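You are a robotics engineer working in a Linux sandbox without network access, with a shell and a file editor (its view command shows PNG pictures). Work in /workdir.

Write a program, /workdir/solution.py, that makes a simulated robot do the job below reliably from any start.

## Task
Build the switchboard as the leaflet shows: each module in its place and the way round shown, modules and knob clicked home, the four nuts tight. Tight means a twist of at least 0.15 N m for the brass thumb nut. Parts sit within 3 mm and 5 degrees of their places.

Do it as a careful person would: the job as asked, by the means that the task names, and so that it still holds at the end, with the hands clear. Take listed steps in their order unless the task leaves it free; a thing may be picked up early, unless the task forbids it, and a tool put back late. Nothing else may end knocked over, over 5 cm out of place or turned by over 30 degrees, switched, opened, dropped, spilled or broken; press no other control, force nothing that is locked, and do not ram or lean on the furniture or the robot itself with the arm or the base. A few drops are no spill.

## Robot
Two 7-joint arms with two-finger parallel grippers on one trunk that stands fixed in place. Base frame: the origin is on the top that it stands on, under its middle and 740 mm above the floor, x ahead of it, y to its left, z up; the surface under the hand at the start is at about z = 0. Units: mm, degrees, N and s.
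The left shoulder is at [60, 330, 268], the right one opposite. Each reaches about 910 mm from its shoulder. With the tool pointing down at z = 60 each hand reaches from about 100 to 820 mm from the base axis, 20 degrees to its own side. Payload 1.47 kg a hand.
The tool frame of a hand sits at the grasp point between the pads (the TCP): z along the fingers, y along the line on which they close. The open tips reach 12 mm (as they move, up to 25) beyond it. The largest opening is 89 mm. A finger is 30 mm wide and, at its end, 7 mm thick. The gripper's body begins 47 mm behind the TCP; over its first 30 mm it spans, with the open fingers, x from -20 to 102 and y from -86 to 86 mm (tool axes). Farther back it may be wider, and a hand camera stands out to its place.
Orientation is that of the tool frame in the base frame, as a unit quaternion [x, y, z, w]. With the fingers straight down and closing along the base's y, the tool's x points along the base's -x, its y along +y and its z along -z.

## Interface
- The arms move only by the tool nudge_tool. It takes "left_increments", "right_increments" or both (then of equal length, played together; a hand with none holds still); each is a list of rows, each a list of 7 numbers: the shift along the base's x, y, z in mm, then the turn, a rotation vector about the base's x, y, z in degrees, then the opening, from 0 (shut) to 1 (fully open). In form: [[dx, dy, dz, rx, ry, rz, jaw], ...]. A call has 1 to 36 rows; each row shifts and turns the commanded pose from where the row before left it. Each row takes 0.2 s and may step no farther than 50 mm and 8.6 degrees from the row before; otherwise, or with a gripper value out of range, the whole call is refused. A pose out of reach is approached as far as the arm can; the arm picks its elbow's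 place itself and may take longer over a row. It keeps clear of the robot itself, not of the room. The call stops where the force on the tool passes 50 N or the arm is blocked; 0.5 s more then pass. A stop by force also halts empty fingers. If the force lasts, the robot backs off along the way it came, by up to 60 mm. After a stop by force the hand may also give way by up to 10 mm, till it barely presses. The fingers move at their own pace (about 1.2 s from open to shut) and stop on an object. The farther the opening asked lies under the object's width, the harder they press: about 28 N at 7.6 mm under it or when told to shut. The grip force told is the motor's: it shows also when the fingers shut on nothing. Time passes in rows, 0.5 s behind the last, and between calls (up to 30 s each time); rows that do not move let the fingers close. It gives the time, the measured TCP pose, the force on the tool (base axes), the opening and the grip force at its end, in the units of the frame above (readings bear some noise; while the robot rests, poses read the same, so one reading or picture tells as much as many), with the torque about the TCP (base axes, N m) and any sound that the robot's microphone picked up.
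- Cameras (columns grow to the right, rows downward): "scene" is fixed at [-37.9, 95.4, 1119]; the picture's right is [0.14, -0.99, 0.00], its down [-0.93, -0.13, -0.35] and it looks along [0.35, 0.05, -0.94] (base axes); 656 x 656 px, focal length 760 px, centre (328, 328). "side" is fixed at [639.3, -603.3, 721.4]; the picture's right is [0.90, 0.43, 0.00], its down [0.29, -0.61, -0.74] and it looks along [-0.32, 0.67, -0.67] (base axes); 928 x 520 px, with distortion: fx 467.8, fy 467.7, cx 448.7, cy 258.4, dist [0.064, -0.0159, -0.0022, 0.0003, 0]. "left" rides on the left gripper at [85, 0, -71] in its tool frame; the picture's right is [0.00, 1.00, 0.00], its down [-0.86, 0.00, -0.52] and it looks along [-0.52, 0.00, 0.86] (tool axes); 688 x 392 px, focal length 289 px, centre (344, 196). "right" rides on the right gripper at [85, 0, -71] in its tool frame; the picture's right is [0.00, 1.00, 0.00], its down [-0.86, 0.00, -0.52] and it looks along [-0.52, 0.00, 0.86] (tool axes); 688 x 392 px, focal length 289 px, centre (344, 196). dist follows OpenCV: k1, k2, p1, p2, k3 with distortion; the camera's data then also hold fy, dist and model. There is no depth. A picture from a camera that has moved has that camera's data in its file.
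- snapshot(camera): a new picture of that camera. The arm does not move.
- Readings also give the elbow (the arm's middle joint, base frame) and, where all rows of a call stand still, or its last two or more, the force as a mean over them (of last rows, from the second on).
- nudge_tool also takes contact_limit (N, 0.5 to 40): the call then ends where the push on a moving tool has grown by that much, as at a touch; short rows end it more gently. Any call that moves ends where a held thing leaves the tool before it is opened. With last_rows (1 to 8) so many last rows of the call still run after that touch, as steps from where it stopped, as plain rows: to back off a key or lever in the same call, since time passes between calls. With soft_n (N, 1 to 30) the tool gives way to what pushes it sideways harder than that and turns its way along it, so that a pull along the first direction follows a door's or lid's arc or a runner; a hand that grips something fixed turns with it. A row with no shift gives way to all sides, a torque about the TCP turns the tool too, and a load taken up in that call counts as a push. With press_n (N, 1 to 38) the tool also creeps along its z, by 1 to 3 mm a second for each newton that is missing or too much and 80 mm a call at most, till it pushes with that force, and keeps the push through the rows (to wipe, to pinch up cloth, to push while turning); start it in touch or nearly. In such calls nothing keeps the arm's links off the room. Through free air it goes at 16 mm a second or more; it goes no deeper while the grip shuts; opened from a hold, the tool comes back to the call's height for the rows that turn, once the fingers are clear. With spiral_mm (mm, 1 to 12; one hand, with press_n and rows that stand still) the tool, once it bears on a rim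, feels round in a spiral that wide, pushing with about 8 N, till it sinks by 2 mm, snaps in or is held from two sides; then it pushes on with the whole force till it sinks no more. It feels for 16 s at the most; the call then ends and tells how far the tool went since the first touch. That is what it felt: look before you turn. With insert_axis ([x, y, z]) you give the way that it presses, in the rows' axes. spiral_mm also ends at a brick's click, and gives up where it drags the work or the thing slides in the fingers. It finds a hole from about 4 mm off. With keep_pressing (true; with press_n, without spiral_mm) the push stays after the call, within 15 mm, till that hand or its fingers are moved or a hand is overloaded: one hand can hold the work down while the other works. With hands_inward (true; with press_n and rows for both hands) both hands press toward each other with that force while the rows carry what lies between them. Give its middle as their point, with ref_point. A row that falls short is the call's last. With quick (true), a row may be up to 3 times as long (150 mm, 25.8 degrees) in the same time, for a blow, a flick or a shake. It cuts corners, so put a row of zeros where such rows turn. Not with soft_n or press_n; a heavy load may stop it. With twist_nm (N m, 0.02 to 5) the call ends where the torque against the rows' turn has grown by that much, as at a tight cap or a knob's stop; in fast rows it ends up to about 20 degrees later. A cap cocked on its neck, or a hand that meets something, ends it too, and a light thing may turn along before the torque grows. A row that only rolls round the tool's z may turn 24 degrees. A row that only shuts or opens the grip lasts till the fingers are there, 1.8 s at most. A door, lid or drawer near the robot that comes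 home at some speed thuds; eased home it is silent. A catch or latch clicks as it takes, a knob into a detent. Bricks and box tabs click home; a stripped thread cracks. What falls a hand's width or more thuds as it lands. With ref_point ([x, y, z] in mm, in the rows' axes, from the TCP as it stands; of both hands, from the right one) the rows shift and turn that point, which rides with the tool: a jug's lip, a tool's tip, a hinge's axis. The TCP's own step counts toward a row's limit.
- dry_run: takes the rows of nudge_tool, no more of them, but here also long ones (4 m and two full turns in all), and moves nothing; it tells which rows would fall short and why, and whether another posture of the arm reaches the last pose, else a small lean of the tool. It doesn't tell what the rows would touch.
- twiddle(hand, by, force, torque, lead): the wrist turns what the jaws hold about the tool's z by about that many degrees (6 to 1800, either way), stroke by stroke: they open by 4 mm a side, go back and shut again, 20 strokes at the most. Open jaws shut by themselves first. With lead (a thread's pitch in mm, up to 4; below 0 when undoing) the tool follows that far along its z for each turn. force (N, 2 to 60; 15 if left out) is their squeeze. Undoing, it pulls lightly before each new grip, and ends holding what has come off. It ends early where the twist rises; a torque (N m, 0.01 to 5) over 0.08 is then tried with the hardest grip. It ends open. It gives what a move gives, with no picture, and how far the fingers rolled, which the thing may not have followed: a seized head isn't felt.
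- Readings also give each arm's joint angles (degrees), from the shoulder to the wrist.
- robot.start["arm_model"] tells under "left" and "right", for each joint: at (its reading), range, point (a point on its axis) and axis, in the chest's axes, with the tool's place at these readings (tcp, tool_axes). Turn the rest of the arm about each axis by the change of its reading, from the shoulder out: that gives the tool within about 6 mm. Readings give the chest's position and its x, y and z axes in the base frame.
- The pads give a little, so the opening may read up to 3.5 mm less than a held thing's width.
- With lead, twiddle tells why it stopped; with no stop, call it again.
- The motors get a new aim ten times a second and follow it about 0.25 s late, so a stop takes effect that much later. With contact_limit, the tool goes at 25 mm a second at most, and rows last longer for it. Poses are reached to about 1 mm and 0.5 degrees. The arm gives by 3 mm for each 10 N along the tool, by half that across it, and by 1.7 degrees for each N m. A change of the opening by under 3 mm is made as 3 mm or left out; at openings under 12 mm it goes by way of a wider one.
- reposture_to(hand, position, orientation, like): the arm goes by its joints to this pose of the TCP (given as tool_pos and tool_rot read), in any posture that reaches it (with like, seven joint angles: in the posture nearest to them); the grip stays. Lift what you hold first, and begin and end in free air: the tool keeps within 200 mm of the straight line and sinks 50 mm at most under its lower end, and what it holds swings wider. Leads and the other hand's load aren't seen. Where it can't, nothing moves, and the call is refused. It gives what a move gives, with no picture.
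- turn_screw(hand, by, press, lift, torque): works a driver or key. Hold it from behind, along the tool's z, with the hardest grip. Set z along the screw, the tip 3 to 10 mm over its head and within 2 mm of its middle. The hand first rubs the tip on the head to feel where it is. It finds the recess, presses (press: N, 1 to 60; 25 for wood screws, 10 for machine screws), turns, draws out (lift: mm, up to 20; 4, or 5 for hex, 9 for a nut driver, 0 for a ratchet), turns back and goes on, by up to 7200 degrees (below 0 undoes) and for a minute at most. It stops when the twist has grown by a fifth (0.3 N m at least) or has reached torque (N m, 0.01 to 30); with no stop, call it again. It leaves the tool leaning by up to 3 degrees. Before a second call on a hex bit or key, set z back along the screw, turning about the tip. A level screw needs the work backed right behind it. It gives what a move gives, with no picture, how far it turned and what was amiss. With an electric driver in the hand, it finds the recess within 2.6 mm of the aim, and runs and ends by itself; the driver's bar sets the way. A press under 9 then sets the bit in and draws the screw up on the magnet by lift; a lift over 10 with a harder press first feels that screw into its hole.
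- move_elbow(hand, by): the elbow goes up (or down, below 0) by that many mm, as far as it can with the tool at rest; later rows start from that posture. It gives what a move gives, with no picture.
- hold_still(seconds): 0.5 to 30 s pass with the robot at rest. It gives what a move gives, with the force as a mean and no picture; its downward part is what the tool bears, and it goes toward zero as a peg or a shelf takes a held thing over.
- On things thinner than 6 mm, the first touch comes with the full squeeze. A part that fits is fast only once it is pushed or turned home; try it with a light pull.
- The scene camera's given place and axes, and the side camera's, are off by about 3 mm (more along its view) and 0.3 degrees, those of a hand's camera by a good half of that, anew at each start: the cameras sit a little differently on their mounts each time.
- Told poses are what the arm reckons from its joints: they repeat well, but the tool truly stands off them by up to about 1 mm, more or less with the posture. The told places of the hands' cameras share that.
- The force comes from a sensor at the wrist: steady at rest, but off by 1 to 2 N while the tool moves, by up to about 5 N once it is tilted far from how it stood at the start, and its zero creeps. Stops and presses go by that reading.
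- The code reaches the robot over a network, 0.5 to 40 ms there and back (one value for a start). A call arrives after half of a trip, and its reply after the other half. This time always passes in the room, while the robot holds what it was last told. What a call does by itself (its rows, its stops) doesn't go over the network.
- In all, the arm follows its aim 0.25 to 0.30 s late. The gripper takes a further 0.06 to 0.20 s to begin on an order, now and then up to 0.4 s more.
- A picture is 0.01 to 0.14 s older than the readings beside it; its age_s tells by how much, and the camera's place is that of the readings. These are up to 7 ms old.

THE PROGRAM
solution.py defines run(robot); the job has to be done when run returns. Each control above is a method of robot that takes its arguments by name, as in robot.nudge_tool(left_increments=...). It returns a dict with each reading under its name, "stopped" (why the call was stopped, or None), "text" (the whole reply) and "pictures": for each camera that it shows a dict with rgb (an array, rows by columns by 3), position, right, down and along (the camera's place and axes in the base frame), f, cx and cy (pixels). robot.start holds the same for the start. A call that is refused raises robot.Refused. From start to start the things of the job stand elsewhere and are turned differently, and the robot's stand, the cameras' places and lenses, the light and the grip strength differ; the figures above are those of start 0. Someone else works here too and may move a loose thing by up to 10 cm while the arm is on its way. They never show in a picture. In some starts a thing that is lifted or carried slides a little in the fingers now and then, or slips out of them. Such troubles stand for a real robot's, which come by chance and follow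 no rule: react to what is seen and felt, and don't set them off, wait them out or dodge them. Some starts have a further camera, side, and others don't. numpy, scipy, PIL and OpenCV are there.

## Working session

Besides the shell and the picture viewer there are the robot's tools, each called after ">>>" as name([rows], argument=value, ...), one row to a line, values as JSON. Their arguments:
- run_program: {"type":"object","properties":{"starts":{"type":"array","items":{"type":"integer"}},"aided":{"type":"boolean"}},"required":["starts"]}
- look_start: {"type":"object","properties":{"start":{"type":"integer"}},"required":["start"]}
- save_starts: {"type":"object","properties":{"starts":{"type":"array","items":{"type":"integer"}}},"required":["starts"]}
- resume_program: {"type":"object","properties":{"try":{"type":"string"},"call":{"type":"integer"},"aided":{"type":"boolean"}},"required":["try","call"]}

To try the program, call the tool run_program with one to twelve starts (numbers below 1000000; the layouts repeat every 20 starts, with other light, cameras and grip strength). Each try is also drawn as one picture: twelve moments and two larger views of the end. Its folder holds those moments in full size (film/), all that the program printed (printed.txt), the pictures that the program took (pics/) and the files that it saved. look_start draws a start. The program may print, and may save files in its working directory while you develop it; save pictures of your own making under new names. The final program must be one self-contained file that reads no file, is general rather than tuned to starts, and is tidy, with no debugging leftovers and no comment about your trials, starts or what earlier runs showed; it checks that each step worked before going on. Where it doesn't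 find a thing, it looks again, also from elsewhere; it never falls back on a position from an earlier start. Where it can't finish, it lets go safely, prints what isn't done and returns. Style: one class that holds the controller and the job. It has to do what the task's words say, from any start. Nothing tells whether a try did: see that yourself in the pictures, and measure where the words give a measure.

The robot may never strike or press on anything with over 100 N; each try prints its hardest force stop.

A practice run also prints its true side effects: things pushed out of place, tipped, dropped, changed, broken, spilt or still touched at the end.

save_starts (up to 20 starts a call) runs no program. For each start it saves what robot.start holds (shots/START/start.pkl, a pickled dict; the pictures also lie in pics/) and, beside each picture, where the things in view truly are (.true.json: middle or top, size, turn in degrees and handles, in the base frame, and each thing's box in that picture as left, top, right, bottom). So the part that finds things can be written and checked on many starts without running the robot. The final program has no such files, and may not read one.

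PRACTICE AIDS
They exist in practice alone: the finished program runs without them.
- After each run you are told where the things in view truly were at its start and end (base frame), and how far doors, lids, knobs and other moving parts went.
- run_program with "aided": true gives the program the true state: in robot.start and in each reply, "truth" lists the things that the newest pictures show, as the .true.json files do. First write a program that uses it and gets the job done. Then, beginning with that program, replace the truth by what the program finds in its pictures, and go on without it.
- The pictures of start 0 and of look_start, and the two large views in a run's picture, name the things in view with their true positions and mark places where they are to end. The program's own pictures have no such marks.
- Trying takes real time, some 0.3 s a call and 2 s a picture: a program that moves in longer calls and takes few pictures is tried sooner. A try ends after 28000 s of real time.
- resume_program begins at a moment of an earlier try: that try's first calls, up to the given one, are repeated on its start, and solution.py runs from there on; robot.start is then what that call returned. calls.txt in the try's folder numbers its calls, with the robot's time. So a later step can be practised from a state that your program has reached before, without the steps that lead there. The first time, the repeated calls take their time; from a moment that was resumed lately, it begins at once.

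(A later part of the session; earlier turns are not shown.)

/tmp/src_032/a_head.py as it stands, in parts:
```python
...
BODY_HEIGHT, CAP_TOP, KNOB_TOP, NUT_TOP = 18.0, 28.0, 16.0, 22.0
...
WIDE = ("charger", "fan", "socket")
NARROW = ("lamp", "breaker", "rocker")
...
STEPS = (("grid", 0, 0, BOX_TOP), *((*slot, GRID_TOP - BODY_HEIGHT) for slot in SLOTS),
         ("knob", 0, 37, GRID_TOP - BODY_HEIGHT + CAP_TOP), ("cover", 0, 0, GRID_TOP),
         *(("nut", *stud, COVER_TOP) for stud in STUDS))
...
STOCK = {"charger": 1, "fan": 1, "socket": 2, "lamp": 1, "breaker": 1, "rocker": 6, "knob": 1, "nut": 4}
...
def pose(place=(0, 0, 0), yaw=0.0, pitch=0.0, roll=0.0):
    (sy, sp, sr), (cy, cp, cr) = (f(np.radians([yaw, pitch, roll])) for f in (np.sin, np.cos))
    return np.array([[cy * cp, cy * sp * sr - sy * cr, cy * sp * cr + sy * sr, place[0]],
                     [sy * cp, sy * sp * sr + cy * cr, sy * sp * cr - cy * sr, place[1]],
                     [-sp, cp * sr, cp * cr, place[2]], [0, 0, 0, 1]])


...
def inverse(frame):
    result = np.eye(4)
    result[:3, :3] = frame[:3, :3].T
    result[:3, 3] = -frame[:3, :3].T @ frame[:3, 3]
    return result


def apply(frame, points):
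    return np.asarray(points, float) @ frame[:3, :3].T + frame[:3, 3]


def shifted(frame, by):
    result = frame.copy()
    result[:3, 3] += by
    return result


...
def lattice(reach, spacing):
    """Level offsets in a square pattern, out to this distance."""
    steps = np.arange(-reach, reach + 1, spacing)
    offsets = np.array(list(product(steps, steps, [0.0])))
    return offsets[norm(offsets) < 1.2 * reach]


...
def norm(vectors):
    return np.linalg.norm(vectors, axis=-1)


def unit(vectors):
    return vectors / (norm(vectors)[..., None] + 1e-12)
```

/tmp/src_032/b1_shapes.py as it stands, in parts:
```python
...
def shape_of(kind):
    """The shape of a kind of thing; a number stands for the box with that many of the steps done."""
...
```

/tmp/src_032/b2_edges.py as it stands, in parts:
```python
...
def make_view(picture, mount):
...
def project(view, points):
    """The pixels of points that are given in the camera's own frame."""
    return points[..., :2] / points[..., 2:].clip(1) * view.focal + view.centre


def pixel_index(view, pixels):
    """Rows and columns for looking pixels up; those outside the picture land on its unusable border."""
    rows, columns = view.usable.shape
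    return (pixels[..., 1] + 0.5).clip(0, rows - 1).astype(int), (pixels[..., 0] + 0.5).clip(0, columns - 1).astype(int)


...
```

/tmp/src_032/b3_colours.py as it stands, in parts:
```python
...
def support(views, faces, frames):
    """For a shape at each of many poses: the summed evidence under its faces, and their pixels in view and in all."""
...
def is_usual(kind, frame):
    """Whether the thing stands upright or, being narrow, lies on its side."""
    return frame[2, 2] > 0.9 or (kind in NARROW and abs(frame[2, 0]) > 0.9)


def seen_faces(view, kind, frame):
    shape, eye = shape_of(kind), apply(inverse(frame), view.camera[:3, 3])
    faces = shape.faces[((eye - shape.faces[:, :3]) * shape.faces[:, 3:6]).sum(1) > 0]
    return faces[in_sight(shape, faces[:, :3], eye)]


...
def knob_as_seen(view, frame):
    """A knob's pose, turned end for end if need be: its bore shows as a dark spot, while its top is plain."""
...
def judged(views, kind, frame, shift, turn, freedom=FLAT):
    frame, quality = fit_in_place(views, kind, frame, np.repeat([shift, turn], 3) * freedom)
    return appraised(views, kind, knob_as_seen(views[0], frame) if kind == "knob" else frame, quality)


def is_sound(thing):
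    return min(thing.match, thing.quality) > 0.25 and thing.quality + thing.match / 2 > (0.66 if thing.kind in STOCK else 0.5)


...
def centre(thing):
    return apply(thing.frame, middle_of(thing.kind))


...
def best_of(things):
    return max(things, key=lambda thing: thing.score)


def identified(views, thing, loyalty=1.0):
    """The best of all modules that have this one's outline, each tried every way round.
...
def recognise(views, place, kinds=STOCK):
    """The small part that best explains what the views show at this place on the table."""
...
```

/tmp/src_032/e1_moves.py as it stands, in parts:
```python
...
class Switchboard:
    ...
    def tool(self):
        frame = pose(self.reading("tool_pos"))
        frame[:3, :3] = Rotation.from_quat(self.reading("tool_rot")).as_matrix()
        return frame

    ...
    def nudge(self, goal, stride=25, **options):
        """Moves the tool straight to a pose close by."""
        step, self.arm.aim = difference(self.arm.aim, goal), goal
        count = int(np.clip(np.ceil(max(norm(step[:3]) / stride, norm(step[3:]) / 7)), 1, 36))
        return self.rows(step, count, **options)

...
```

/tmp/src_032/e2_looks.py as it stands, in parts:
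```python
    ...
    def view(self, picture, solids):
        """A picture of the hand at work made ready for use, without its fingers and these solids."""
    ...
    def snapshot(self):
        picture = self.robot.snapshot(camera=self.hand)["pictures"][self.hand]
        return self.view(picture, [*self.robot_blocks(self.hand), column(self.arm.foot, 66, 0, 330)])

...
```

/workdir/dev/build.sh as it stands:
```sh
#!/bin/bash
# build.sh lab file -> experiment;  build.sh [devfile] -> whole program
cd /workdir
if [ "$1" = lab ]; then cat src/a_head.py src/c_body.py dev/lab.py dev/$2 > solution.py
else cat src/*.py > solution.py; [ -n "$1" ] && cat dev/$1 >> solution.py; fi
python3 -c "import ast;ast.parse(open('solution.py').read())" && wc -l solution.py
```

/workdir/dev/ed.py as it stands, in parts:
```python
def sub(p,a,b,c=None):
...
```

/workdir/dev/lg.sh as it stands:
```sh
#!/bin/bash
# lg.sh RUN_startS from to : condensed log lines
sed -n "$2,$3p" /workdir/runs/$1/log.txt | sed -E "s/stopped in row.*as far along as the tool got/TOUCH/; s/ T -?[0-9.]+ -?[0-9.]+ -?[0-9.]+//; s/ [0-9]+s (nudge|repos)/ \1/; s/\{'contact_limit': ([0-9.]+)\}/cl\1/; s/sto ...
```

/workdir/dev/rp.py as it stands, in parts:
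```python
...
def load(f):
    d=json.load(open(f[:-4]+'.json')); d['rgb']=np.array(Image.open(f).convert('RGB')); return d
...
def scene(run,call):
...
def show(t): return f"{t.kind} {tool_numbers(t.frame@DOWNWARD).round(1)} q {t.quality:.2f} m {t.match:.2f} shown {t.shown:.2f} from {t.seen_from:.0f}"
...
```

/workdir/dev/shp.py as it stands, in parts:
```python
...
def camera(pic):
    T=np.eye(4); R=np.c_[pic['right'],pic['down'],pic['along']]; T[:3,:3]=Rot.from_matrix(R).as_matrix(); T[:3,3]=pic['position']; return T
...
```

```bash
cd /workdir/dev; cat t48.py; echo ------; cat t32.py; echo ------; cat t36.py; echo -----; cat t6.py; echo ----; cat t7.py; echo ----; cat rp.py; cat ed.py
```

```text
import sys; A=sys.argv[1:]; sys.argv=['x']
from rp import *
for a in A:
    run,call,at,kind=a.split(':'); s,pic=scene(run if '_' in run else '034_start'+run,int(call)); v=s.snapshot(); place=np.array([float(x) for x in at.split(',')]+[0]); print('==',a)
    out=[]
    for k in kind.split(','):
      for rest in rests_of(k):
        starts = placed(rest, [place], range(0,360,30))[:, 0]
        score, frame = climb([v], k, starts, np.repeat([5, 12], 3) * FLAT, 1, 260)[0]
        t=best_of(judged([v], k, turned(frame, turn, apply(frame, middle_of(k))), 3, 6) for turn in (0, 180)); out.append((t.score,score,t))
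    for sc,c,t in sorted(out,key=lambda o:-o[0])[:3]: print('  ',round(sc),round(c),show(t))
------
from rp import *
ims=[]
for a in sys.argv[1:]:
    run,call,x,y=a.split(','); call=int(call)
    s,pic=scene('027_start'+run,call); v=s.snapshot(); p=np.array([float(x),float(y),10.])
    px=project(v,apply(inverse(v.camera),p)); s.close_off(v); t=recognise([v],p); d=v.camera[:3,3]-p
    print(run,call,f'angle {np.degrees(np.arccos(unit(d)[2])):.0f}',show(t), is_sound(t))
    im=draw(v,[],scale=4,gamma=.55); ims.append(cv2.getRectSubPix(im,(300,260),tuple(map(float,px*4))))
sheet(ims,4)
------
import sys; A=sys.argv[1:]; sys.argv=['x']
from rp import *
run=A[0]; kind=A[1]; ims=[]
for call in map(int,A[2:]):
    s,pic=scene(run,call); T=s.tool(); th=min(s.loose,key=lambda t:norm(centre(t)[:2]-apply(T,(0,0,20))[:2]) if t.kind==kind else 1e9)
    v=s.snapshot(); s.close_off(v); old=th.frame
    a=identified([v],th); b=identified([v],Record(kind=kind,frame=turned(old,180,centre(th)))); c=recognise([v],centre(th),[kind])
    for t in (a,b,c): print(call,show(t),round(t.score),round(t.pixels))
    p=project(v,apply(inverse(v.camera),centre(th)[None]))[0].astype(int)
    crop=lambda im,k: im[max(0,int((p[1]-45)*k)):int((p[1]+45)*k),max(0,int((p[0]-45)*k)):int((p[0]+45)*k)]
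    raw=cv2.resize(pic["rgb"][:,:,::-1],None,fx=4,fy=4,interpolation=cv2.INTER_CUBIC)
    raw=(255*(raw/255.)**0.55).astype(np.uint8)
    ims+=[crop(raw,4)]+[crop(np.array(draw(v,[(shape_of(kind),t.frame)],scale=4)),4) for t in (a,b)]
sheet(ims,3)
-----
from sol import *
mounts=pickle.load(open('mounts.pkl','rb')); ims=[]; from collections import Counter
stat=Counter(); rows=[]
for fi,f in enumerate(sorted(mounts)[:int(sys.argv[1])]):
    d=pickle.load(open(f,'rb')); things=[true_frame(t) for t in d['truth']]; t0=time.time()
    hue={h:mat_colour(make_view(d['start'][h],np.eye(4))) for h in HANDS}
    yc=np.mean([T[1,3] for k,T in things if k in('grid','cover')])
    for vi,v in enumerate(d['views']):
        if v['tag']=='cal': continue
        w=make_view(v['pic'],mounts[f][v['hand']]); blind(w,v['tool'],89); weigh_colours(w,hue[v['hand']])
        for k,T in things:
            if k in('box','grid','cover'): w.open[silhouette(w,apply(T,shape_of(k).corners),6)]=0
        for p in blobs(w,450 if v['tag']=='survey' else 230):
            near=min(things,key=lambda t:norm(apply(t[1],middle_of(t[0]))[:2]-p[:2])); dist=norm(apply(near[1],middle_of(near[0]))[:2]-p[:2])
            if dist>25 and (p[0]>545 or p[0]<200 or abs(p[1]-yc)>520): continue
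            if v['tag']=='survey' and np.random.rand()>.35: continue
            t1=time.time(); r=recognise([w],p); dt=time.time()-t1
            if r is None: continue
            if dist>25: res='nut' if r.kind=='nut' and r.frame[2,2]>.9 else 'other'; e=np.zeros(6)
            else:
                k,T=near; sy=(0,180) if k in('lamp','fan','charger') else range(0,360,3) if k=='knob' else (0,)
                e=min((difference(T@pose(yaw=a),r.frame) for a in sy),key=lambda e:norm(e[3:]))
                res='kind' if r.kind!=k else 'turn' if norm(e[3:])>15 else 'ok'
            stat[v['tag'],res,r.shown>.9]+=1
            rows.append((v['tag'],res,near[0],r.kind,r.match,r.quality,r.shown,norm(e[:2]),norm(e[3:]),dt))
            if res not in('ok','nut') and r.shown>.9:
                c=project(w,apply(inverse(w.camera),p)).round().astype(int); im=draw(w,[(shape_of(r.kind),r.frame)],scale=2)[max(0,2*c[1]-100):2*c[1]+100,max(0,2*c[0]-100):2*c[0]+100].copy()
                cv2.putText(im,f'{res} {near[0]}>{r.kind}',(2,12),0,.45,(255,255,255)); cv2.putText(im,f'm{r.match:.2f} q{r.quality:.2f} {fi}.{vi}',(2,26),0,.45,(255,255,255)); ims.append(im)
print(sorted(stat.items())); pickle.dump(rows,open('t6.pkl','wb'))
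for tag in('survey','hover'):
  for k in STOCK:
    E=np.array([r[4:] for r in rows if r[0]==tag and r[1] in('ok','nut') and r[3]==k and r[6]>.9])
    if len(E): print(tag,k,len(E),'match',np.percentile(E[:,0],[0,50]),'q',np.percentile(E[:,1],[0,50]),'err',E[:,3:5].max(0),'t',E[:,5].mean().round(2))
if ims: sheet(ims[:42],7)
----
from sol import *
from multiprocessing import Pool
mounts=pickle.load(open('mounts.pkl','rb'))
def one(fi):
    f=sorted(mounts)[fi]; rows=[]
    d=pickle.load(open(f,'rb')); things=[true_frame(t) for t in d['truth']]
    hue={h:mat_colour(make_view(d['start'][h],np.eye(4))) for h in HANDS}
    for vi,v in enumerate(d['views']):
        if v['tag']=='cal': continue
        w=make_view(v['pic'],mounts[f][v['hand']]); blind(w,v['tool'],89); weigh_colours(w,hue[v['hand']])
        for k,T in things:
            if k in('box','grid','cover'): w.open[silhouette(w,apply(T,shape_of(k).corners),6)]=0
        B=blobs(w,450 if v['tag']=='survey' else 230)
        for k,T in things:
            if k not in STOCK or not B: continue
            m=apply(T,middle_of(k)); p=min(B,key=lambda p:norm(p[:2]-m[:2]))
            if norm(p[:2]-m[:2])>25 or (k=='rocker' and v['tag']=='survey' and (vi+fi)%3): continue
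            tr=judged([w],k,T,(2,2,3))
            if tr.shown<.85: continue
            c=[]
            for r in [recognise([w],p)]:
                sy=(0,180) if k in('lamp','fan','charger') else range(0,360,3) if k=='knob' else (0,)
                e=min((difference(T@pose(yaw=a),r.frame) for a in sy),key=lambda e:norm(e[3:]))
                c.append((r.kind==k and norm(e[3:])<8 and norm(e[:2])<6,r.kind,is_usual(r.kind,r.frame),r.score,r.match,r.quality,r.shown,r.frame))
            rows.append((fi,vi,v['tag'],k,tr,c,norm(m-w.camera[:3,3])))
    return rows
if __name__=='__main__':
    cv2.setNumThreads(1)
    pickle.dump(sum(Pool(2).map(one,range(12)),[]),open('t7.pkl','wb'))
----
"""replay of a look: s,pic=scene(run,call)"""
from sol import *
import json,re,__main__
from PIL import Image
def load(f):
    d=json.load(open(f[:-4]+'.json')); d['rgb']=np.array(Image.open(f).convert('RGB')); return d
class R:
    class Refused(Exception): pass
def scene(run,call):
    d=f'/workdir/runs/{run}'; L=open(d+'/log.txt').read().split('\n')
    snaps=[int(l.split()[0][1:]) for l in L if l.endswith(' snapshot')]
    f=sorted(glob.glob(d+'/pics/*.png'),key=lambda f:int(os.path.basename(f).split('_')[0]))[-len(snaps):][snaps.index(call)]
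    pic=load(f); hand=f.split('_')[-1][:-4]
    s=Switchboard.__new__(Switchboard); s.robot=R(); s.robot.snapshot=lambda camera:{'pictures':{camera:pic}}
    if os.path.exists(d+'/looks.pkl'):
        vars(s).update(pickle.loads(pickle.load(open(d+'/looks.pkl','rb'))[call])); s.arm=s.arms[s.hand]; return s,pic
    n=max(k for k in (int(g.split('_')[-1][:-4]) for g in glob.glob(d+'/state_*.pkl')) if k<call)
    vars(s).update(pickle.load(open(f'{d}/state_{n}.pkl','rb'))); s.hand=hand; s.arm=s.arms[hand]
    i=L.index(f'  #{call} snapshot'); prev=[l for l in L[:i] if ' F ' in l][-1]; w=float(prev.split(' w ')[1].split()[0])
    cam=pose(pic['position']); cam[:3,:3]=Rotation.from_matrix(np.c_[pic['right'],pic['down'],pic['along']]).as_matrix()
    c=pose(CAMERA_PLACE); a=np.radians(CAMERA_LEAN); c[:3,:3]=np.array([[0,1,0],[-np.cos(a),0,-np.sin(a)],[-np.sin(a),0,np.cos(a)]]).T
    v=[float(x) for x in prev.split(' F ')[0].split()[-6:]]; T=tool_pose(v[:3],*v[3:])
    s.readings={hand+'_tool_pos':T[:3,3],hand+'_tool_rot':Rotation.from_matrix(T[:3,:3]).as_quat(),hand+'_width':w}; s.arm.aim=T
    g=[l for l in L[i:i+12] if l.startswith('    grip')]
    if float(prev.split(' g ')[1].split()[0])>10 and w>5 and g:
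        j=max(k for k in range(i) if L[k].startswith('  move')); mv=L[j]
        tool0=[float(x) for x in mv.split('from')[1].split('to')[0].split()]; T0=tool_pose(tool0[:3],*tool0[3:])
        part=min(s.loose,key=lambda t:norm(centre(t)[:2]-apply(T0,(0,0,20))[:2]))
        gr=min(grasps_of(part.kind),key=lambda q:norm(difference(part.frame@q.tool,T0)))
        s.loose=[t for t in s.loose if t is not part]; s.held=Record(kind=part.kind,grasp=gr,grip=inverse(gr.tool),origin=part.frame)
    return s,pic
def show(t): return f"{t.kind} {tool_numbers(t.frame@DOWNWARD).round(1)} q {t.quality:.2f} m {t.match:.2f} shown {t.shown:.2f} from {t.seen_from:.0f}"
if __name__=='__main__':
    ims=[]
    for a in sys.argv[1:]:
        run,call=a.split(':'); s,pic=scene(run,int(call)); v=s.snapshot(); items=[]
        if s.held:
            try: s.check_grip(v)
            except RuntimeError as e: print(e)
            items.append((shape_of(s.held.kind),s.tool()@s.held.grip))
        s.close_off(v); b=s.board; now=appraised([v],b.kind,b.frame,b.quality); print(a,s.held and s.held.kind,show(now)); now=identified([v],b); print('   ->',show(now))
        ims.append(draw(v,items+[(shape_of(b.kind),now.frame)],scale=1.25))
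    sheet(ims,2)
def sub(p,a,b,c=None):
    p='/workdir/src/'+p+'.py' if '/' not in p else p
    s=open(p).read()
    if c is None:
        assert s.count(a)==1,(p,a,s.count(a)); s=s.replace(a,b)
    else:
        i=s.index(a); j=s.index(b,i) if b else len(s); s=s[:i]+c+s[j:]
    open(p,'w').write(s)
```

```bash
cd /workdir/dev; cat t39.py; ./lg.sh 034_start63 530 560 200
```

```text
"""crops of the board from looks: RUN_startS:call ..."""
import sys; A=sys.argv[1:]; sys.argv=['x']
from rp import *
ims=[]
for a in A:
    run,call,*at=a.split(':'); s,pic=scene(run if '_' in run else '034_start'+run,int(call)); v=make_view(pic,s.arm.mount)
    c=np.array([float(x) for x in at[0].split(',')]) if at else s.board.frame[:3,3]+UP*46
    p=project(v,apply(inverse(v.camera),c[None]))[0].astype(int); r=60 if at else 135
    im=(255*(pic['rgb'][:,:,::-1]/255.)**0.7).astype(np.uint8); im=cv2.copyMakeBorder(im,400,400,400,400,0); p=p.clip(-200,800)+400
    im=cv2.resize(im[p[1]-r:p[1]+r,p[0]-r:p[0]+r],(400,400),interpolation=cv2.INTER_CUBIC); cv2.putText(im,a[:12],(4,16),0,0.55,(0,255,255),1); ims.append(im)
sheet(ims,3 if len(ims)>4 else 2)
  #349 nudge r 284.4 -119.6 88.3 165.5 -0.4 0.2 F -2.0 0.4 7.8 w 0.0 g 22.0    
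  #350 nudge r 284.4 -119.6 88.2 165.4 -0.2 0.3 F -1.2 -2.7 12.5 w 0.0 g 22.4    
  #351 nudge r 284.4 -119.7 88.0 165.5 -0.3 0.2 F -3.9 -2.1 16.8 w 0.0 g 21.4    
  #352 nudge r 284.3 -119.7 87.7 165.5 -0.2 0.1 F -3.3 -2.3 18.9 w 0.0 g 21.7    
  #353 nudge r 284.2 -119.7 87.6 165.5 -0.1 0.0 F -2.8 -3.2 22.3 w 0.0 g 21.9    
  #354 nudge r 284.0 -119.7 87.2 165.5 0.1 -0.1 F -2.1 -3.6 23.8 w 0.0 g 22.0    
  #355 nudge r 284.0 -119.8 86.4 165.5 0.1 -0.2 F -3.9 -2.2 26.8 w 0.0 g 22.0    
  #356 nudge r 283.9 -119.9 85.9 165.5 0.2 -0.3 F -4.9 -4.8 32.5 w 0.0 g 22.0    
  #357 nudge r 283.4 -120.8 82.1 165.4 0.3 -0.4 F -1.9 -1.2 25.9 w 0.0 g 22.2   snap 
  #358 nudge r 284.5 -120.5 89.4 165.4 -0.4 0.3 F 0.2 -0.3 -0.3 w 0.0 g 22.9    
  #359 nudge r 284.2 -121.0 135.8 165.4 -0.3 0.2 F 0.3 -0.1 -0.3 w 0.0 g 22.5    
STEP 8 rocker after call 359 cpu 106
  move right cost 2.48 put from 482 -453 30 83 -24 0 to 540 -439 31 -90 60 0
  #360 nudge r 284.2 -121.3 135.5 165.4 -0.4 0.3 F 0.3 0.0 -0.3 w 58.0 g 0.0    
  #361 repos r 482.1 -453.1 109.8 83.6 -23.8 -0.2 F 0.2 -0.1 -0.1 w 58.0 g 0.1    
  #362 snapshot
    rocker at 484.4 -422.5 9.0 83.1 -83.7 0.0 q 0.69 m 0.71 from 190 err 0.5 1.8 -0.3 yaw 0.1 tilt 83
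  #363 nudge r 481.4 -450.5 69.6 83.2 -23.8 0.0 F 0.0 -0.1 -0.1 w 58.0 g 0.1    
  #364 nudge r 481.4 -451.1 29.7 83.1 -23.8 0.0 F 0.1 -0.2 0.0 w 58.0 g 0.0 cl6   
  #365 nudge r 481.3 -451.1 29.8 83.1 -23.8 0.0 F 0.1 -0.2 0.2 w 44.8 g 27.2    
  #366 nudge r 480.8 -451.2 109.9 83.1 -23.8 0.0 F 0.1 -0.1 -0.5 w 44.8 g 26.9    
  #367 reposture_to REFUSED it found no way there; nothing moved
  #368 repos r 510.7 -441.9 103.7 176.2 -3.1 -40.9 F 0.0 -0.4 -0.4 w 44.8 g 27.0    
  #369 repos r 540.1 -439.2 110.4 -90.2 60.2 -0.0 F -0.2 -0.4 -0.4 w 44.8 g 27.5    
  #370 snapshot
    grip 2.2 -0.4 0.8 -0.0 1.1 -0.1 part z -15.7 -0.4 31.2 err -0.3 1.7 -0.8 yaw -0.2 tilt 1
  #371 nudge r 540.4 -440.3 109.5 -90.7 59.0 -0.4 F -0.2 -0.2 -0.3 w 44.8 g 27.7    
  #372 nudge r 540.3 -439.9 59.6 -90.5 59.0 -0.4 F -0.1 -0.4 -0.3 w 44.8 g 27.1 cl8   
  #373 nudge r 540.8 -440.4 28.9 -90.4 59.1 -0.3 F -0.6 -0.3 2.4 w 44.8 g 27.4 cl3   
  #374 nudge r 540.8 -440.4 28.9 -90.4 59.0 -0.2 F -0.2 0.0 0.6 w 44.8 g 27.6    
```

```bash
cd /workdir/dev; python - <<'EOF'
from ed import sub
sub('b3_colours','''def identified(views, thing, loyalty=1.0):''','''def recognise(''','''def identified(views, thing, kinds, loyalty=1.0):
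    """The best of those kinds of module that have this one's outline, each tried every way round.

    While its face is turned away, or tells as little as a fan's, another kind or way round has to score
    better by the factor loyalty.
    """
    thing = best_of(judged(views, thing.kind, shifted(thing.frame, offset), 3, 6 if thing.kind in STOCK else 1.5)
                    for offset in lattice(4, 4))
    kinds = [kind for family in (WIDE, NARROW) if thing.kind in family for kind in family if kind in kinds]
    if not kinds:
        return thing
    turns = range(0, 360, 90 if thing.kind in WIDE and abs(thing.frame[2, 2]) > 0.9 else 180)
    tries = [(kind, thing.frame @ pose(yaw=turn)) for kind, turn in product(kinds, turns)]
    best = best_of([thing] * (thing.kind in kinds) + [
        judged(views, kind, frame, 1, 1.5) for kind, frame in tries
        if frame[2, 2] > -0.5 or abs(apply(frame, shape_of(kind).corners)[:, 2].min()) < 1.5] or [thing])
    unclear = unit(views[0].camera[:3, 3] - centre(thing)) @ thing.frame[:3, 2] < 0.4 or best.kind == thing.kind == "fan"
    return thing if unclear and thing.kind in kinds and best.score < loyalty * thing.score else best


''')
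EOF
./lg.sh 034_start63 520 560 180 | head -5; grep -n "#54[0-9]\|#55[0-9]" ../runs/034_start63/log.txt | head -30; python t39.py 63:544:299,52,15 63:546:299,52,15 63:548:299,52,15 63:550:299,52,15 63:552:299,52,15 63:554:299,52,15
```

```text
    close: m 0.84 seen
  #341 nudge r 288.6 -122.0 79.0 165.4 -0.3 0.0 F 0.1 -0.5 0.2 w 44.8 g 27.5    
  #342 nudge r 288.3 -122.2 78.8 165.4 -0.3 0.0 F 0.1 -0.2 -0.1 w 54.0 g 0.1    
INSERTED 7 snapped False calls 9
  #343 nudge r 287.5 -122.5 102.9 165.4 -0.3 0.0 F 0.2 0.0 -0.2 w 54.0 g 0.2    
791:  #540 897s nudge r 336.5 0.7 124.7 165.5 0.2 -0.0 F 0.5 -0.4 -0.2 T 0.07 0.10 -0.03 w 44.8 g 27.2    
792:  #541 898s nudge r 336.6 0.6 124.8 165.5 0.2 -0.0 F 0.4 -0.2 -0.1 T 0.05 0.09 -0.03 w 58.0 g 0.1    
793:  #542 900s nudge r 336.6 0.6 124.7 165.5 0.2 -0.0 F 0.5 -0.2 -0.1 T 0.06 0.10 -0.03 w 58.0 g 0.1    
798:  #543 902s repos r 268.5 69.4 175.2 135.1 30.8 0.2 F 0.4 -0.5 -0.1 T 0.08 0.07 -0.03 w 58.0 g 0.2    
799:  #544 snapshot
805:  #545 908s repos r 300.2 61.5 124.9 -88.9 0.0 -0.2 F 0.3 -0.4 0.0 T 0.08 0.06 -0.03 w 58.0 g 0.1    
806:  #546 snapshot
810:  #547 912s repos r 392.8 78.1 175.8 15.1 31.2 0.2 F -0.2 0.1 0.1 T 0.01 0.01 0.01 w 58.0 g 0.1    
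811:  #548 snapshot
817:  #549 923s repos r 297.5 65.1 115.6 84.2 59.7 -7.6 F 0.3 -0.2 0.0 T 0.04 0.07 -0.01 w 58.0 g 0.1    
818:  #550 snapshot
824:  #551 927s repos r 300.4 62.7 124.6 90.5 -0.1 0.1 F 0.3 0.0 -0.1 T 0.03 0.06 -0.02 w 58.0 g 0.0    
825:  #552 snapshot
831:  #553 931s repos r 217.0 6.5 175.0 -149.6 30.9 -0.0 F 0.3 -0.2 -0.4 T 0.08 0.02 -0.03 w 58.0 g 0.1    
832:  #554 snapshot
836:  #555 939s repos r 393.0 30.1 174.8 -15.2 31.1 -0.3 F 0.3 -0.2 0.1 T 0.03 0.06 -0.01 w 58.0 g 0.1    
837:  #556 snapshot
842:  #557 944s repos r 396.4 54.6 174.9 -0.0 31.1 -0.1 F -0.1 -0.2 -0.2 T 0.04 0.03 -0.03 w 58.0 g 0.1    
843:  #558 snapshot
848:  #559 948s repos r 300.2 -41.8 175.1 -89.9 31.2 0.1 F 0.3 0.0 -0.1 T 0.03 0.05 -0.01 w 58.0 g 0.0    
```

```bash
cd /workdir/dev; python - <<'EOF'
from ed import sub
sub('b3_colours','''def identified(views, thing, kinds, loyalty=1.0):''','''def recognise(''','''def identified(views, thing, kinds, loyalty=1.0):
    """A thing fitted anew; a module is tried every way round, and as each of these kinds that has its outline.

    While its face is turned away, or tells as little as a fan's, another kind or way round has to score
    better by the factor loyalty.
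    """
    thing = best_of(judged(views, thing.kind, shifted(thing.frame, offset), 3, 6 if thing.kind in STOCK else 1.5)
                    for offset in lattice(4, 4))
    kinds = [kind for family in (WIDE, NARROW) if thing.kind in family for kind in family if kind in kinds]
    turns = range(0, 360, 90 if thing.kind in WIDE and abs(thing.frame[2, 2]) > 0.9 else 180)
    tries = product(kinds, [thing.frame @ pose(yaw=turn) for turn in turns])
    best = best_of([judged(views, kind, frame, 1, 1.5) for kind, frame in tries
                    if frame[2, 2] > -0.5 or abs(apply(frame, shape_of(kind).corners)[:, 2].min()) < 1.5] or [thing])
    unclear = unit(views[0].camera[:3, 3] - centre(thing)) @ thing.frame[:3, 2] < 0.4 or best.kind == thing.kind == "fan"
    return thing if unclear and thing.kind in kinds and best.score < loyalty * thing.score else best


''')
sub('b3_colours','def recognise(views, place, kinds=STOCK):\n    """The small part that best','def recognise(views, place, kinds):\n    """The small part, of one of these kinds, that best')
sub('b3_colours','return identified(views, best_of(things))','return identified(views, best_of(things), kinds)')
sub('e2_looks','found = identified(views, thing, 1.3)','found = identified(views, thing, self.kinds_left(), 1.3)')
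sub('e2_looks','STOCK if found.quality < 0.55 else [thing.kind])','self.kinds_left() if found.quality < 0.55 else [thing.kind])')
sub('e2_looks','thing = recognise([view], places[0])','thing = recognise([view], places[0], self.kinds_left())')
sub('e2_looks','''    def forget(self, thing):''','''    def kinds_left(self):
        return [kind for kind in STOCK if any(kind == other for other, *_ in self.to_do)]

    def forget(self, thing):''')
sub('e2_looks','norm(turn[:2]) < 9 and','norm(turn[:2]) < (15 if raised < 4 else 9) and')
sub('e1_moves','''        self.nudge(self.tool())
        self.held = None
''','''        self.held = None
        self.nudge(self.tool())
''')
sub('e3_job','''        raise RuntimeError(f"there is no way to take the {part.kind} to its place")''','''        self.forget(part)
        raise RuntimeError(f"there is no way to take the {part.kind} to its place")''')
EOF
./build.sh; cat sol.py; python t39.py 63:544:299,52,15 63:546:299,52,15 63:548:299,52,15 63:550:299,52,15 63:552:299,52,15 63:554:299,52,15; sed -n 795,850p ../runs/034_start63/log.txt | cut -c1-170
```

```text
1965 solution.py
import glob,pickle,time,sys,os
exec(''.join(open(f).read() for f in sorted(glob.glob('/workdir/src/*.py'))))
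np.set_printoptions(suppress=True,linewidth=200,precision=2)
NAMES={'wooden':'box','module':'grid','cover':'cover','rocker':'rocker','five-pin':'socket','trip':'breaker','fan':'fan','pilot':'lamp','charging':'charger','regulator':'knob'}
def true_frame(t):
    k=NAMES[t['name'].split()[0]]; x,y,z=t['centre']
    if t['tilt']>45:
        zc=17.5 if k=='breaker' else 16
        return k,pose((x,y,8.72+zc*.122),t['yaw'],-83)@pose((0,0,-zc))
    return k,pose((x,y,14 if k in('grid','cover') else 0),t['yaw'])
def blind(view,tool,w):
    for b in finger_blocks(w): view.usable[silhouette(view,apply(tool,corners(b)),4)]=0
def draw(view,items,gamma=.7,scale=1):
    im=(255*(view.rgb.clip(0,255)/255)**gamma).astype(np.uint8)[:,:,::-1].copy(); im[view.usable==0,2]=im[view.usable==0,2]//2+60
    im=cv2.resize(im,None,fx=scale,fy=scale,interpolation=cv2.INTER_CUBIC)
    for S,T in items:
        for q in seen_edges(view,S,inverse(view.camera)@T)[1]: cv2.circle(im,tuple(np.round(((q+.5)*scale-.5)*8).astype(int)),5,(255,255,0),-1,cv2.LINE_AA,3)
    return im
def sheet(ims,cols,out='/workdir/pics/a.png'):
    H=max(i.shape[0] for i in ims);W=max(i.shape[1] for i in ims)
    ims=[cv2.copyMakeBorder(i,0,H-i.shape[0],0,W-i.shape[1],0) for i in ims]
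    while len(ims)%cols: ims.append(ims[0]*0)
    cv2.imwrite(out,np.vstack([np.hstack(ims[i:i+cols]) for i in range(0,len(ims),cols)]))
SETBACK RuntimeError('let rocker fall')
STEP 11 rocker after call 542 cpu 140
  inspect rocker 337 1 125
  #543 902s repos r 268.5 69.4 175.2 135.1 30.8 0.2 F 0.4 -0.5 -0.1 T 0.08 0.07 -0.03 w 58.0 g 0.2    
  #544 snapshot
    nut at 445.1 269.3 0.0 -14.3 -0.0 0.0 q 0.61 m 0.60 from 390 no truth
    knob at 559.2 208.3 0.0 -34.4 0.0 -0.0 q 0.54 m 0.76 from 419 err -1.8 1.3 0.0 yaw -167.4 tilt 0
    nut at 421.3 32.1 0.0 -155.7 -0.0 0.0 q 0.61 m 0.91 from 308 no truth
    rocker at 300.2 53.2 0.0 -89.0 -0.0 0.0 q 0.66 m 0.62 from 281 err 1.2 1.2 2.0 yaw 0.0 tilt 176
  move right cost 1.00 fit from 300 61 44 -89 -0 0 to 359 -61 72 166 -0 0
  #545 908s repos r 300.2 61.5 124.9 -88.9 0.0 -0.2 F 0.3 -0.4 0.0 T 0.08 0.06 -0.03 w 58.0 g 0.1    
  #546 snapshot
SETBACK RuntimeError("the rocker wasn't seen where it lay")
STEP 11 rocker after call 546 cpu 143
  inspect rocker 300 53 16
  #547 912s repos r 392.8 78.1 175.8 15.1 31.2 0.2 F -0.2 0.1 0.1 T 0.01 0.01 0.01 w 58.0 g 0.1    
  #548 snapshot
    nut at 445.4 268.5 0.0 -13.9 -0.0 0.0 q 0.62 m 0.71 from 355 no truth
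    nut at 421.3 32.2 0.0 -156.0 -0.0 0.0 q 0.60 m 0.92 from 290 no truth
    nut at 519.0 -201.4 0.0 -152.2 -0.0 0.0 q 0.62 m 0.57 from 423 no truth
    rocker at 298.0 52.8 30.4 -89.4 -0.0 -176.0 q 0.57 m 0.77 from 258 err 0.1 0.8 0.5 yaw -0.4 tilt 176
  move right cost 5.54 put from 298 65 36 84 60 -8 to 362 78 21 180 -36 -0
  #549 923s repos r 297.5 65.1 115.6 84.2 59.7 -7.6 F 0.3 -0.2 0.0 T 0.04 0.07 -0.01 w 58.0 g 0.1    
  #550 snapshot
    nut at 405.4 -284.3 7.0 -72.1 -71.2 0.0 q 0.54 m 0.58 from 444 no truth
    rocker at 300.2 54.6 0.0 -89.5 -0.0 0.0 q 0.54 m 0.50 from 228 err 1.2 2.6 2.0 yaw -0.5 tilt 176
SETBACK RuntimeError('the rocker lies otherwise than it seemed')
STEP 11 rocker after call 550 cpu 149
  move right cost 1.00 fit from 300 63 44 91 -0 0 to 359 -61 72 -14 -0 0
  #551 927s repos r 300.4 62.7 124.6 90.5 -0.1 0.1 F 0.3 0.0 -0.1 T 0.03 0.06 -0.02 w 58.0 g 0.0    
  #552 snapshot
    11 at 266.7 -74.2 0.0 165.7 -0.0 0.0 q 0.53 m 0.89 from 206 err 0.7 2.8 -0.8 yaw 0.7 tilt 0
    knob at 558.3 207.6 0.0 -30.8 0.0 -0.0 q 0.56 m 0.70 from 396 err -2.7 0.6 0.0 yaw -163.8 tilt 0
SETBACK RuntimeError("the rocker wasn't seen where it lay")
STEP 11 rocker after call 552 cpu 151
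  inspect rocker 300 55 16
  #553 931s repos r 217.0 6.5 175.0 -149.6 30.9 -0.0 F 0.3 -0.2 -0.4 T 0.08 0.02 -0.03 w 58.0 g 0.1    
  #554 snapshot
    nut at 421.2 31.5 0.0 -155.9 -0.0 0.0 q 0.66 m 0.83 from 329 no truth
    rocker at 304.5 -217.0 9.0 -49.5 -83.7 0.0 q 0.48 m 0.87 from 369 err 0.2 2.1 -0.3 yaw 0.5 tilt 83
    breaker at 298.3 51.7 0.0 91.0 -0.0 0.0 q 0.54 m 0.50 from 286 err -34.7 183.7 -28.5 yaw -74.0 tilt 0
  #555 939s repos r 393.0 30.1 174.8 -15.2 31.1 -0.3 F 0.3 -0.2 0.1 T 0.03 0.06 -0.01 w 58.0 g 0.1    
  #556 snapshot
    nut at 445.1 269.0 0.0 -14.1 -0.0 0.0 q 0.63 m 0.61 from 372 no truth
    knob at 558.9 207.3 0.0 -30.3 0.0 -0.0 q 0.61 m 0.74 from 383 err -2.1 0.3 0.0 yaw -163.3 tilt 0
    nut at 398.0 -261.7 0.0 16.6 -0.0 0.0 q 0.62 m 0.65 from 415 no truth
  inspect rocker 300 55 16
  #557 944s repos r 396.4 54.6 174.9 -0.0 31.1 -0.1 F -0.1 -0.2 -0.2 T 0.04 0.03 -0.03 w 58.0 g 0.1    
  #558 snapshot
    nut at 445.1 268.8 0.0 -15.1 -0.0 0.0 q 0.61 m 0.70 from 362 no truth
    nut at 421.6 31.4 0.0 -155.8 -0.0 0.0 q 0.62 m 0.86 from 288 no truth
    nut at 518.6 -200.6 0.0 -150.8 -0.0 0.0 q 0.63 m 0.64 from 412 no truth
    breaker at 301.6 55.3 0.0 91.1 -0.0 0.0 q 0.47 m 0.53 from 286 err -31.4 187.3 -28.5 yaw -73.9 tilt 0
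  #559 948s repos r 300.2 -41.8 175.1 -89.9 31.2 0.1 F 0.3 0.0 -0.1 T 0.03 0.05 -0.01 w 58.0 g 0.0    
  #560 snapshot
    breaker at 299.4 52.6 0.0 90.6 -0.0 0.0 q 0.54 m 0.52 from 286 err -33.6 184.6 -28.5 yaw -74.4 tilt 0
```

View /workdir/pics/a.png

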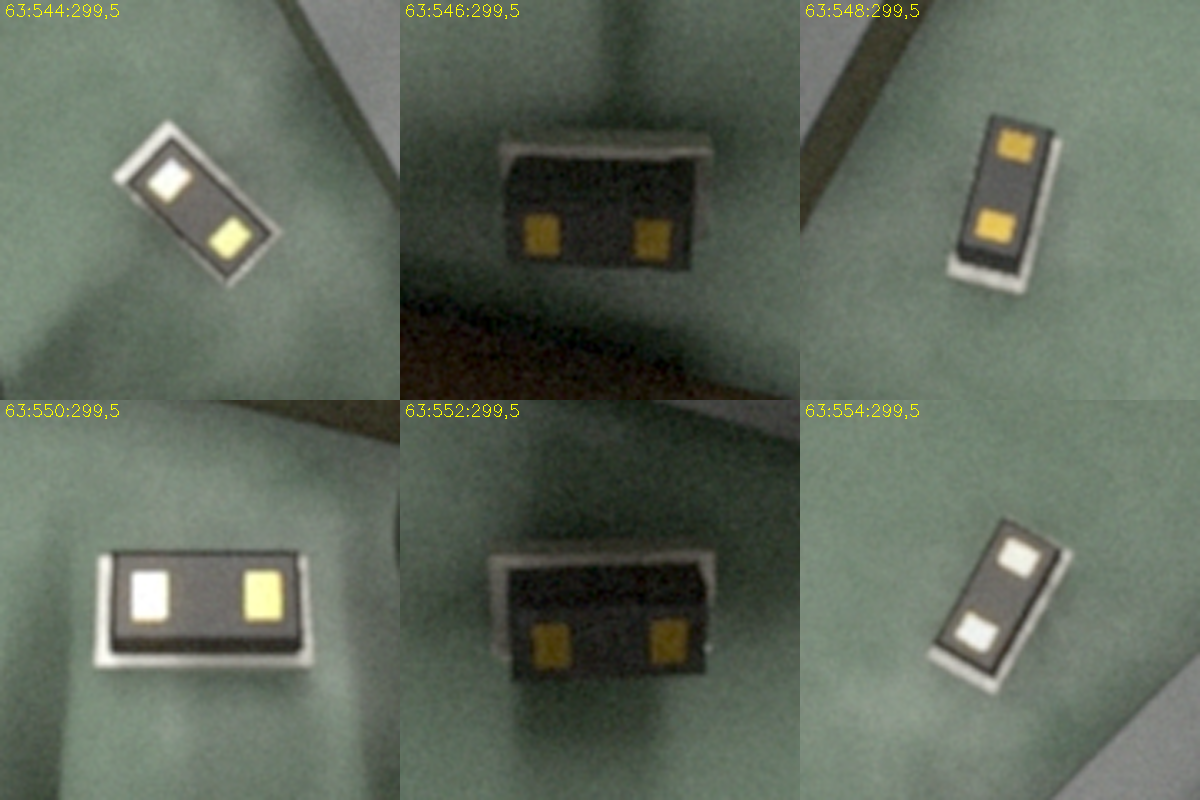

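```bash
cd /workdir/dev; python - <<'EOF'
from ed import sub
sub('b3_colours','''def appraised(views, kind, frame, quality):''','''def knob_as_seen(''','''def shows_back(view, frame):
    """Whether the two bright terminals of a module's back are seen where this pose has its face."""
    seen = inverse(view.camera) @ frame
    spots = project(view, apply(seen, [(0, y, CAP_TOP) for y in (-11, 0, 11)]))
    first, between, second = view.rgb[pixel_index(view, spots)][:, 0]
    return unit(inverse(seen)[:3, 3])[2] > 0.7 and min(first, second) > 1.5 * between + 15


def appraised(views, kind, frame, quality):
    """A thing at this pose, with how well its colours bear it out and how much of it is shown.

    Unusual poses score less, but for those of the round parts, which then show more edges, some of them faint.
    """
    evidence, shown, whole = sum(support([view], seen_faces(view, kind, frame), frame[None])[:, 0] for view in views)
    if kind in WIDE + NARROW and shows_back(views[0], frame):
        evidence = min(evidence, 0)
    prior = 1 if is_usual(kind, frame) else {"nut": 1.8, "knob": 1}.get(kind, 0.65)
    return Record(kind=kind, frame=frame, quality=quality, match=evidence / (shown + 1), score=evidence * quality ** 2 * prior,
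                  shown=shown / (whole + 1), pixels=shown, seen_from=min(norm(view.camera[:3, 3] - frame[:3, 3]) for view in views))


''')
EOF
cat > t49.py <<'EOF'
import sys; A=sys.argv[1:]; sys.argv=['x']
from rp import *
for call in (544,546,548,550,552,554,556,558,560):
    s,pic=scene('034_start63',call); v=s.snapshot(); t=recognise([v],np.array([299,52,0.]),s.kinds_left()); print(call,show(t),is_sound(t))
    t=recognise([v],np.array([299,52,0.]),STOCK); print('   ',show(t),is_sound(t))
EOF
OMP_NUM_THREADS=1 python t49.py
```

```text
544 rocker [290.9  53.8  18.2 -90.9  -0.  -78.3] q 0.51 m 0.67 shown 1.00 from 262 True
    rocker [302.8  33.9   9.  -80.7 -83.7   0. ] q 0.37 m 0.46 shown 1.00 from 272 False
546 rocker [ 297.6   52.9   30.4  -88.9   -0.  -176. ] q 0.44 m 0.62 shown 1.00 from 191 True
    breaker [301.8  55.    0.  -93.1  -0.    0. ] q 0.29 m 0.40 shown 1.00 from 218 False
548 rocker [ 298.    52.8   30.4  -89.3   -0.  -176. ] q 0.57 m 0.76 shown 1.00 from 258 True
    breaker [301.4  53.5   0.   91.3  -0.    0. ] q 0.50 m 0.61 shown 1.00 from 287 True
550 rocker [ 298.    53.3   30.4  -89.2   -0.  -176. ] q 0.51 m 0.67 shown 1.00 from 198 True
    charger [291.8  62.7  20.1  90.1 -83.7   0. ] q 0.48 m 0.31 shown 1.00 from 206 False
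552 rocker [ 297.9   53.3   30.4  -89.1   -0.  -176. ] q 0.40 m 0.69 shown 1.00 from 182 True
    breaker [298.   67.7   9.   91.4 -83.7   0. ] q 0.29 m 0.51 shown 1.00 from 207 False
554 rocker [ 297.6   53.    30.4  -89.1   -0.  -176. ] q 0.70 m 0.66 shown 1.00 from 256 True
    breaker [301.   42.3   9.  -88.8 -83.7   0. ] q 0.45 m 0.29 shown 1.00 from 277 False
556 rocker [ 297.7   52.2   30.4  -88.8   -0.  -176. ] q 0.50 m 0.78 shown 1.00 from 257 True
    breaker [301.4  54.9   0.   91.2  -0.    0. ] q 0.50 m 0.48 shown 1.00 from 286 True
558 rocker [ 298.    54.    30.4  -88.7   -0.  -176. ] q 0.53 m 0.72 shown 1.00 from 257 True
    rocker [ 298.    54.    30.4  -88.7   -0.  -176. ] q 0.53 m 0.72 shown 1.00 from 257 True
560 rocker [ 297.    52.7   30.4  -89.2   -0.  -176. ] q 0.49 m 0.73 shown 1.00 from 256 True
    breaker [297.5  66.5   9.  -88.1  83.7  -0. ] q 0.42 m 0.46 shown 1.00 from 280 False
```

```bash
cd /workdir/dev; cat > t50.py <<'EOF'
"""false 'back' verdicts on all looks of some runs: known parts (loose, upright) and held ones"""
import sys; A=sys.argv[1:]; sys.argv=['x']
from rp import *
from multiprocessing import Pool
def one(d):
    run=os.path.basename(d); out=[]
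    L=open(d+'/log.txt').read().split('\n'); snaps=[int(l.split()[0][1:]) for l in L if l.endswith(' snapshot')]
    files=sorted(glob.glob(d+'/pics/*.png'),key=lambda f:int(os.path.basename(f).split('_')[0]))[-len(snaps):]
    looks=pickle.load(open(d+'/looks.pkl','rb'))
    for call,f in zip(snaps,files):
        if call not in looks: continue
        st=Record(**pickle.loads(looks[call])); v=make_view(load(f),st.arms[st.hand].mount)
        items=[(t.kind,t.frame,'loose') for t in st.loose if t.kind in WIDE+NARROW]
        if st.held and st.held.kind in WIDE+NARROW: items.append((st.held.kind,st.arms[st.hand].aim@st.held.grip,'held'))
        if st.board: items+=[(k,st.board.frame@pose(p),'fitted') for k,*p in STEPS[1:st.board.kind] if k in WIDE+NARROW]
        for k,F,tag in items:
            seen=inverse(v.camera)@F; sp=project(v,apply(seen,[(0,y,CAP_TOP) for y in (-11,0,11)]))
            if unit(inverse(seen)[:3,3])[2]>.7 and v.usable[pixel_index(v,sp)].all() and norm(seen[:3,3])<450:
                a,b,c=v.rgb[pixel_index(v,sp)][:,0]; out.append((run,call,k,tag,a,b,c,F[:3,3].round()))
    return out
if __name__=='__main__':
    R=sum(Pool(2).map(one,[d for r in A for d in sorted(glob.glob(f'/workdir/runs/{r}_start*')) if os.path.exists(d+'/looks.pkl')]),[])
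    from collections import Counter
    print(len(R),Counter((r[2],r[3]) for r in R))
    bad=[r for r in R if min(r[4],r[6])>1.5*r[5]+15]; print(len(bad),Counter((r[2],r[3]) for r in bad))
    for r in [r for r in bad if r[3]!='fitted'][:50]: print(r[0],r[1],r[2],r[3],int(r[4]),int(r[5]),int(r[6]),r[7])
EOF
OMP_NUM_THREADS=1 python t50.py 029 034
```

```text
6987 Counter({('rocker', 'fitted'): 1283, ('socket', 'fitted'): 1032, ('charger', 'fitted'): 954, ('fan', 'fitted'): 791, ('rocker', 'loose'): 659, ('lamp', 'fitted'): 498, ('rocker', 'held'): 413, ('breaker', 'fitted'): 389, ('socket', 'loose'): 296, ('lamp', 'loose'): 153, ('socket', 'held'): 127, ('breaker', 'loose'): 80, ('fan', 'loose'): 77, ('lamp', 'held'): 53, ('fan', 'held'): 52, ('breaker', 'held'): 51, ('charger', 'held'): 40, ('charger', 'loose'): 39})
305 Counter({('fan', 'fitted'): 241, ('fan', 'loose'): 24, ('rocker', 'fitted'): 13, ('lamp', 'fitted'): 6, ('charger', 'fitted'): 5, ('breaker', 'fitted'): 4, ('fan', 'held'): 3, ('breaker', 'loose'): 3, ('socket', 'fitted'): 2, ('rocker', 'loose'): 2, ('rocker', 'held'): 2})
029_start10 57 fan loose 61 24 62 [ 440. -359.    0.]
029_start14 59 fan loose 112 47 92 [472.  48.   0.]
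029_start14 116 fan loose 41 14 45 [471.  49.   0.]
029_start15 54 fan loose 71 36 77 [508.  35.   0.]
029_start17 44 fan loose 86 44 83 [473.  45.   0.]
029_start22 49 fan loose 84 37 86 [420.  94.   0.]
029_start22 59 fan loose 95 46 99 [420.  94.   0.]
029_start22 125 fan loose 38 6 43 [420.  93.   0.]
029_start23 137 fan loose 33 10 31 [ 372. -393.    0.]
029_start23 139 fan loose 60 14 49 [ 372. -393.    0.]
029_start23 148 fan held 39 8 64 [ 246. -133.   44.]
029_start33 74 fan loose 90 42 87 [502. 108.   0.]
029_start39 34 fan loose 84 35 87 [ 344. -281.    0.]
034_start63 107 fan loose 49 12 41 [ 372. -391.    0.]
034_start63 123 fan held 29 7 32 [ 256. -111.   80.]
034_start63 147 fan loose 36 6 47 [265. -57.  55.]
034_start63 153 fan held 29 7 31 [ 256. -112.   80.]
034_start63 546 rocker loose 57 17 53 [300.  53.   0.]
034_start63 552 rocker loose 42 11 44 [300.  55.   0.]
034_start63 556 breaker loose 195 54 153 [298.  52.   0.]
034_start63 558 breaker loose 220 64 183 [298.  52.   0.]
034_start63 577 breaker loose 254 122 254 [300.  54.   0.]
034_start64 34 fan loose 106 60 109 [ 417. -262.    0.]
034_start64 114 fan loose 40 15 45 [ 417. -261.    0.]
034_start64 576 rocker held 137 80 141 [ 322. -132.   80.]
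034_start64 581 rocker held 152 78 155 [ 324. -132.   32.]
034_start65 42 fan loose 76 38 77 [448.  42.   0.]
034_start65 76 fan loose 75 38 78 [448.  43.   0.]
034_start68 153 fan loose 32 10 35 [ 593. -132.    0.]
034_start70 152 fan loose 51 17 60 [ 440. -358.    0.]
034_start71 53 fan loose 101 42 114 [487. 139.   0.]
034_start71 79 fan loose 88 38 79 [487. 139.   0.]
034_start78 106 fan loose 70 17 72 [433. 296.   0.]
034_start78 147 fan loose 37 10 50 [479. 224.   0.]
```

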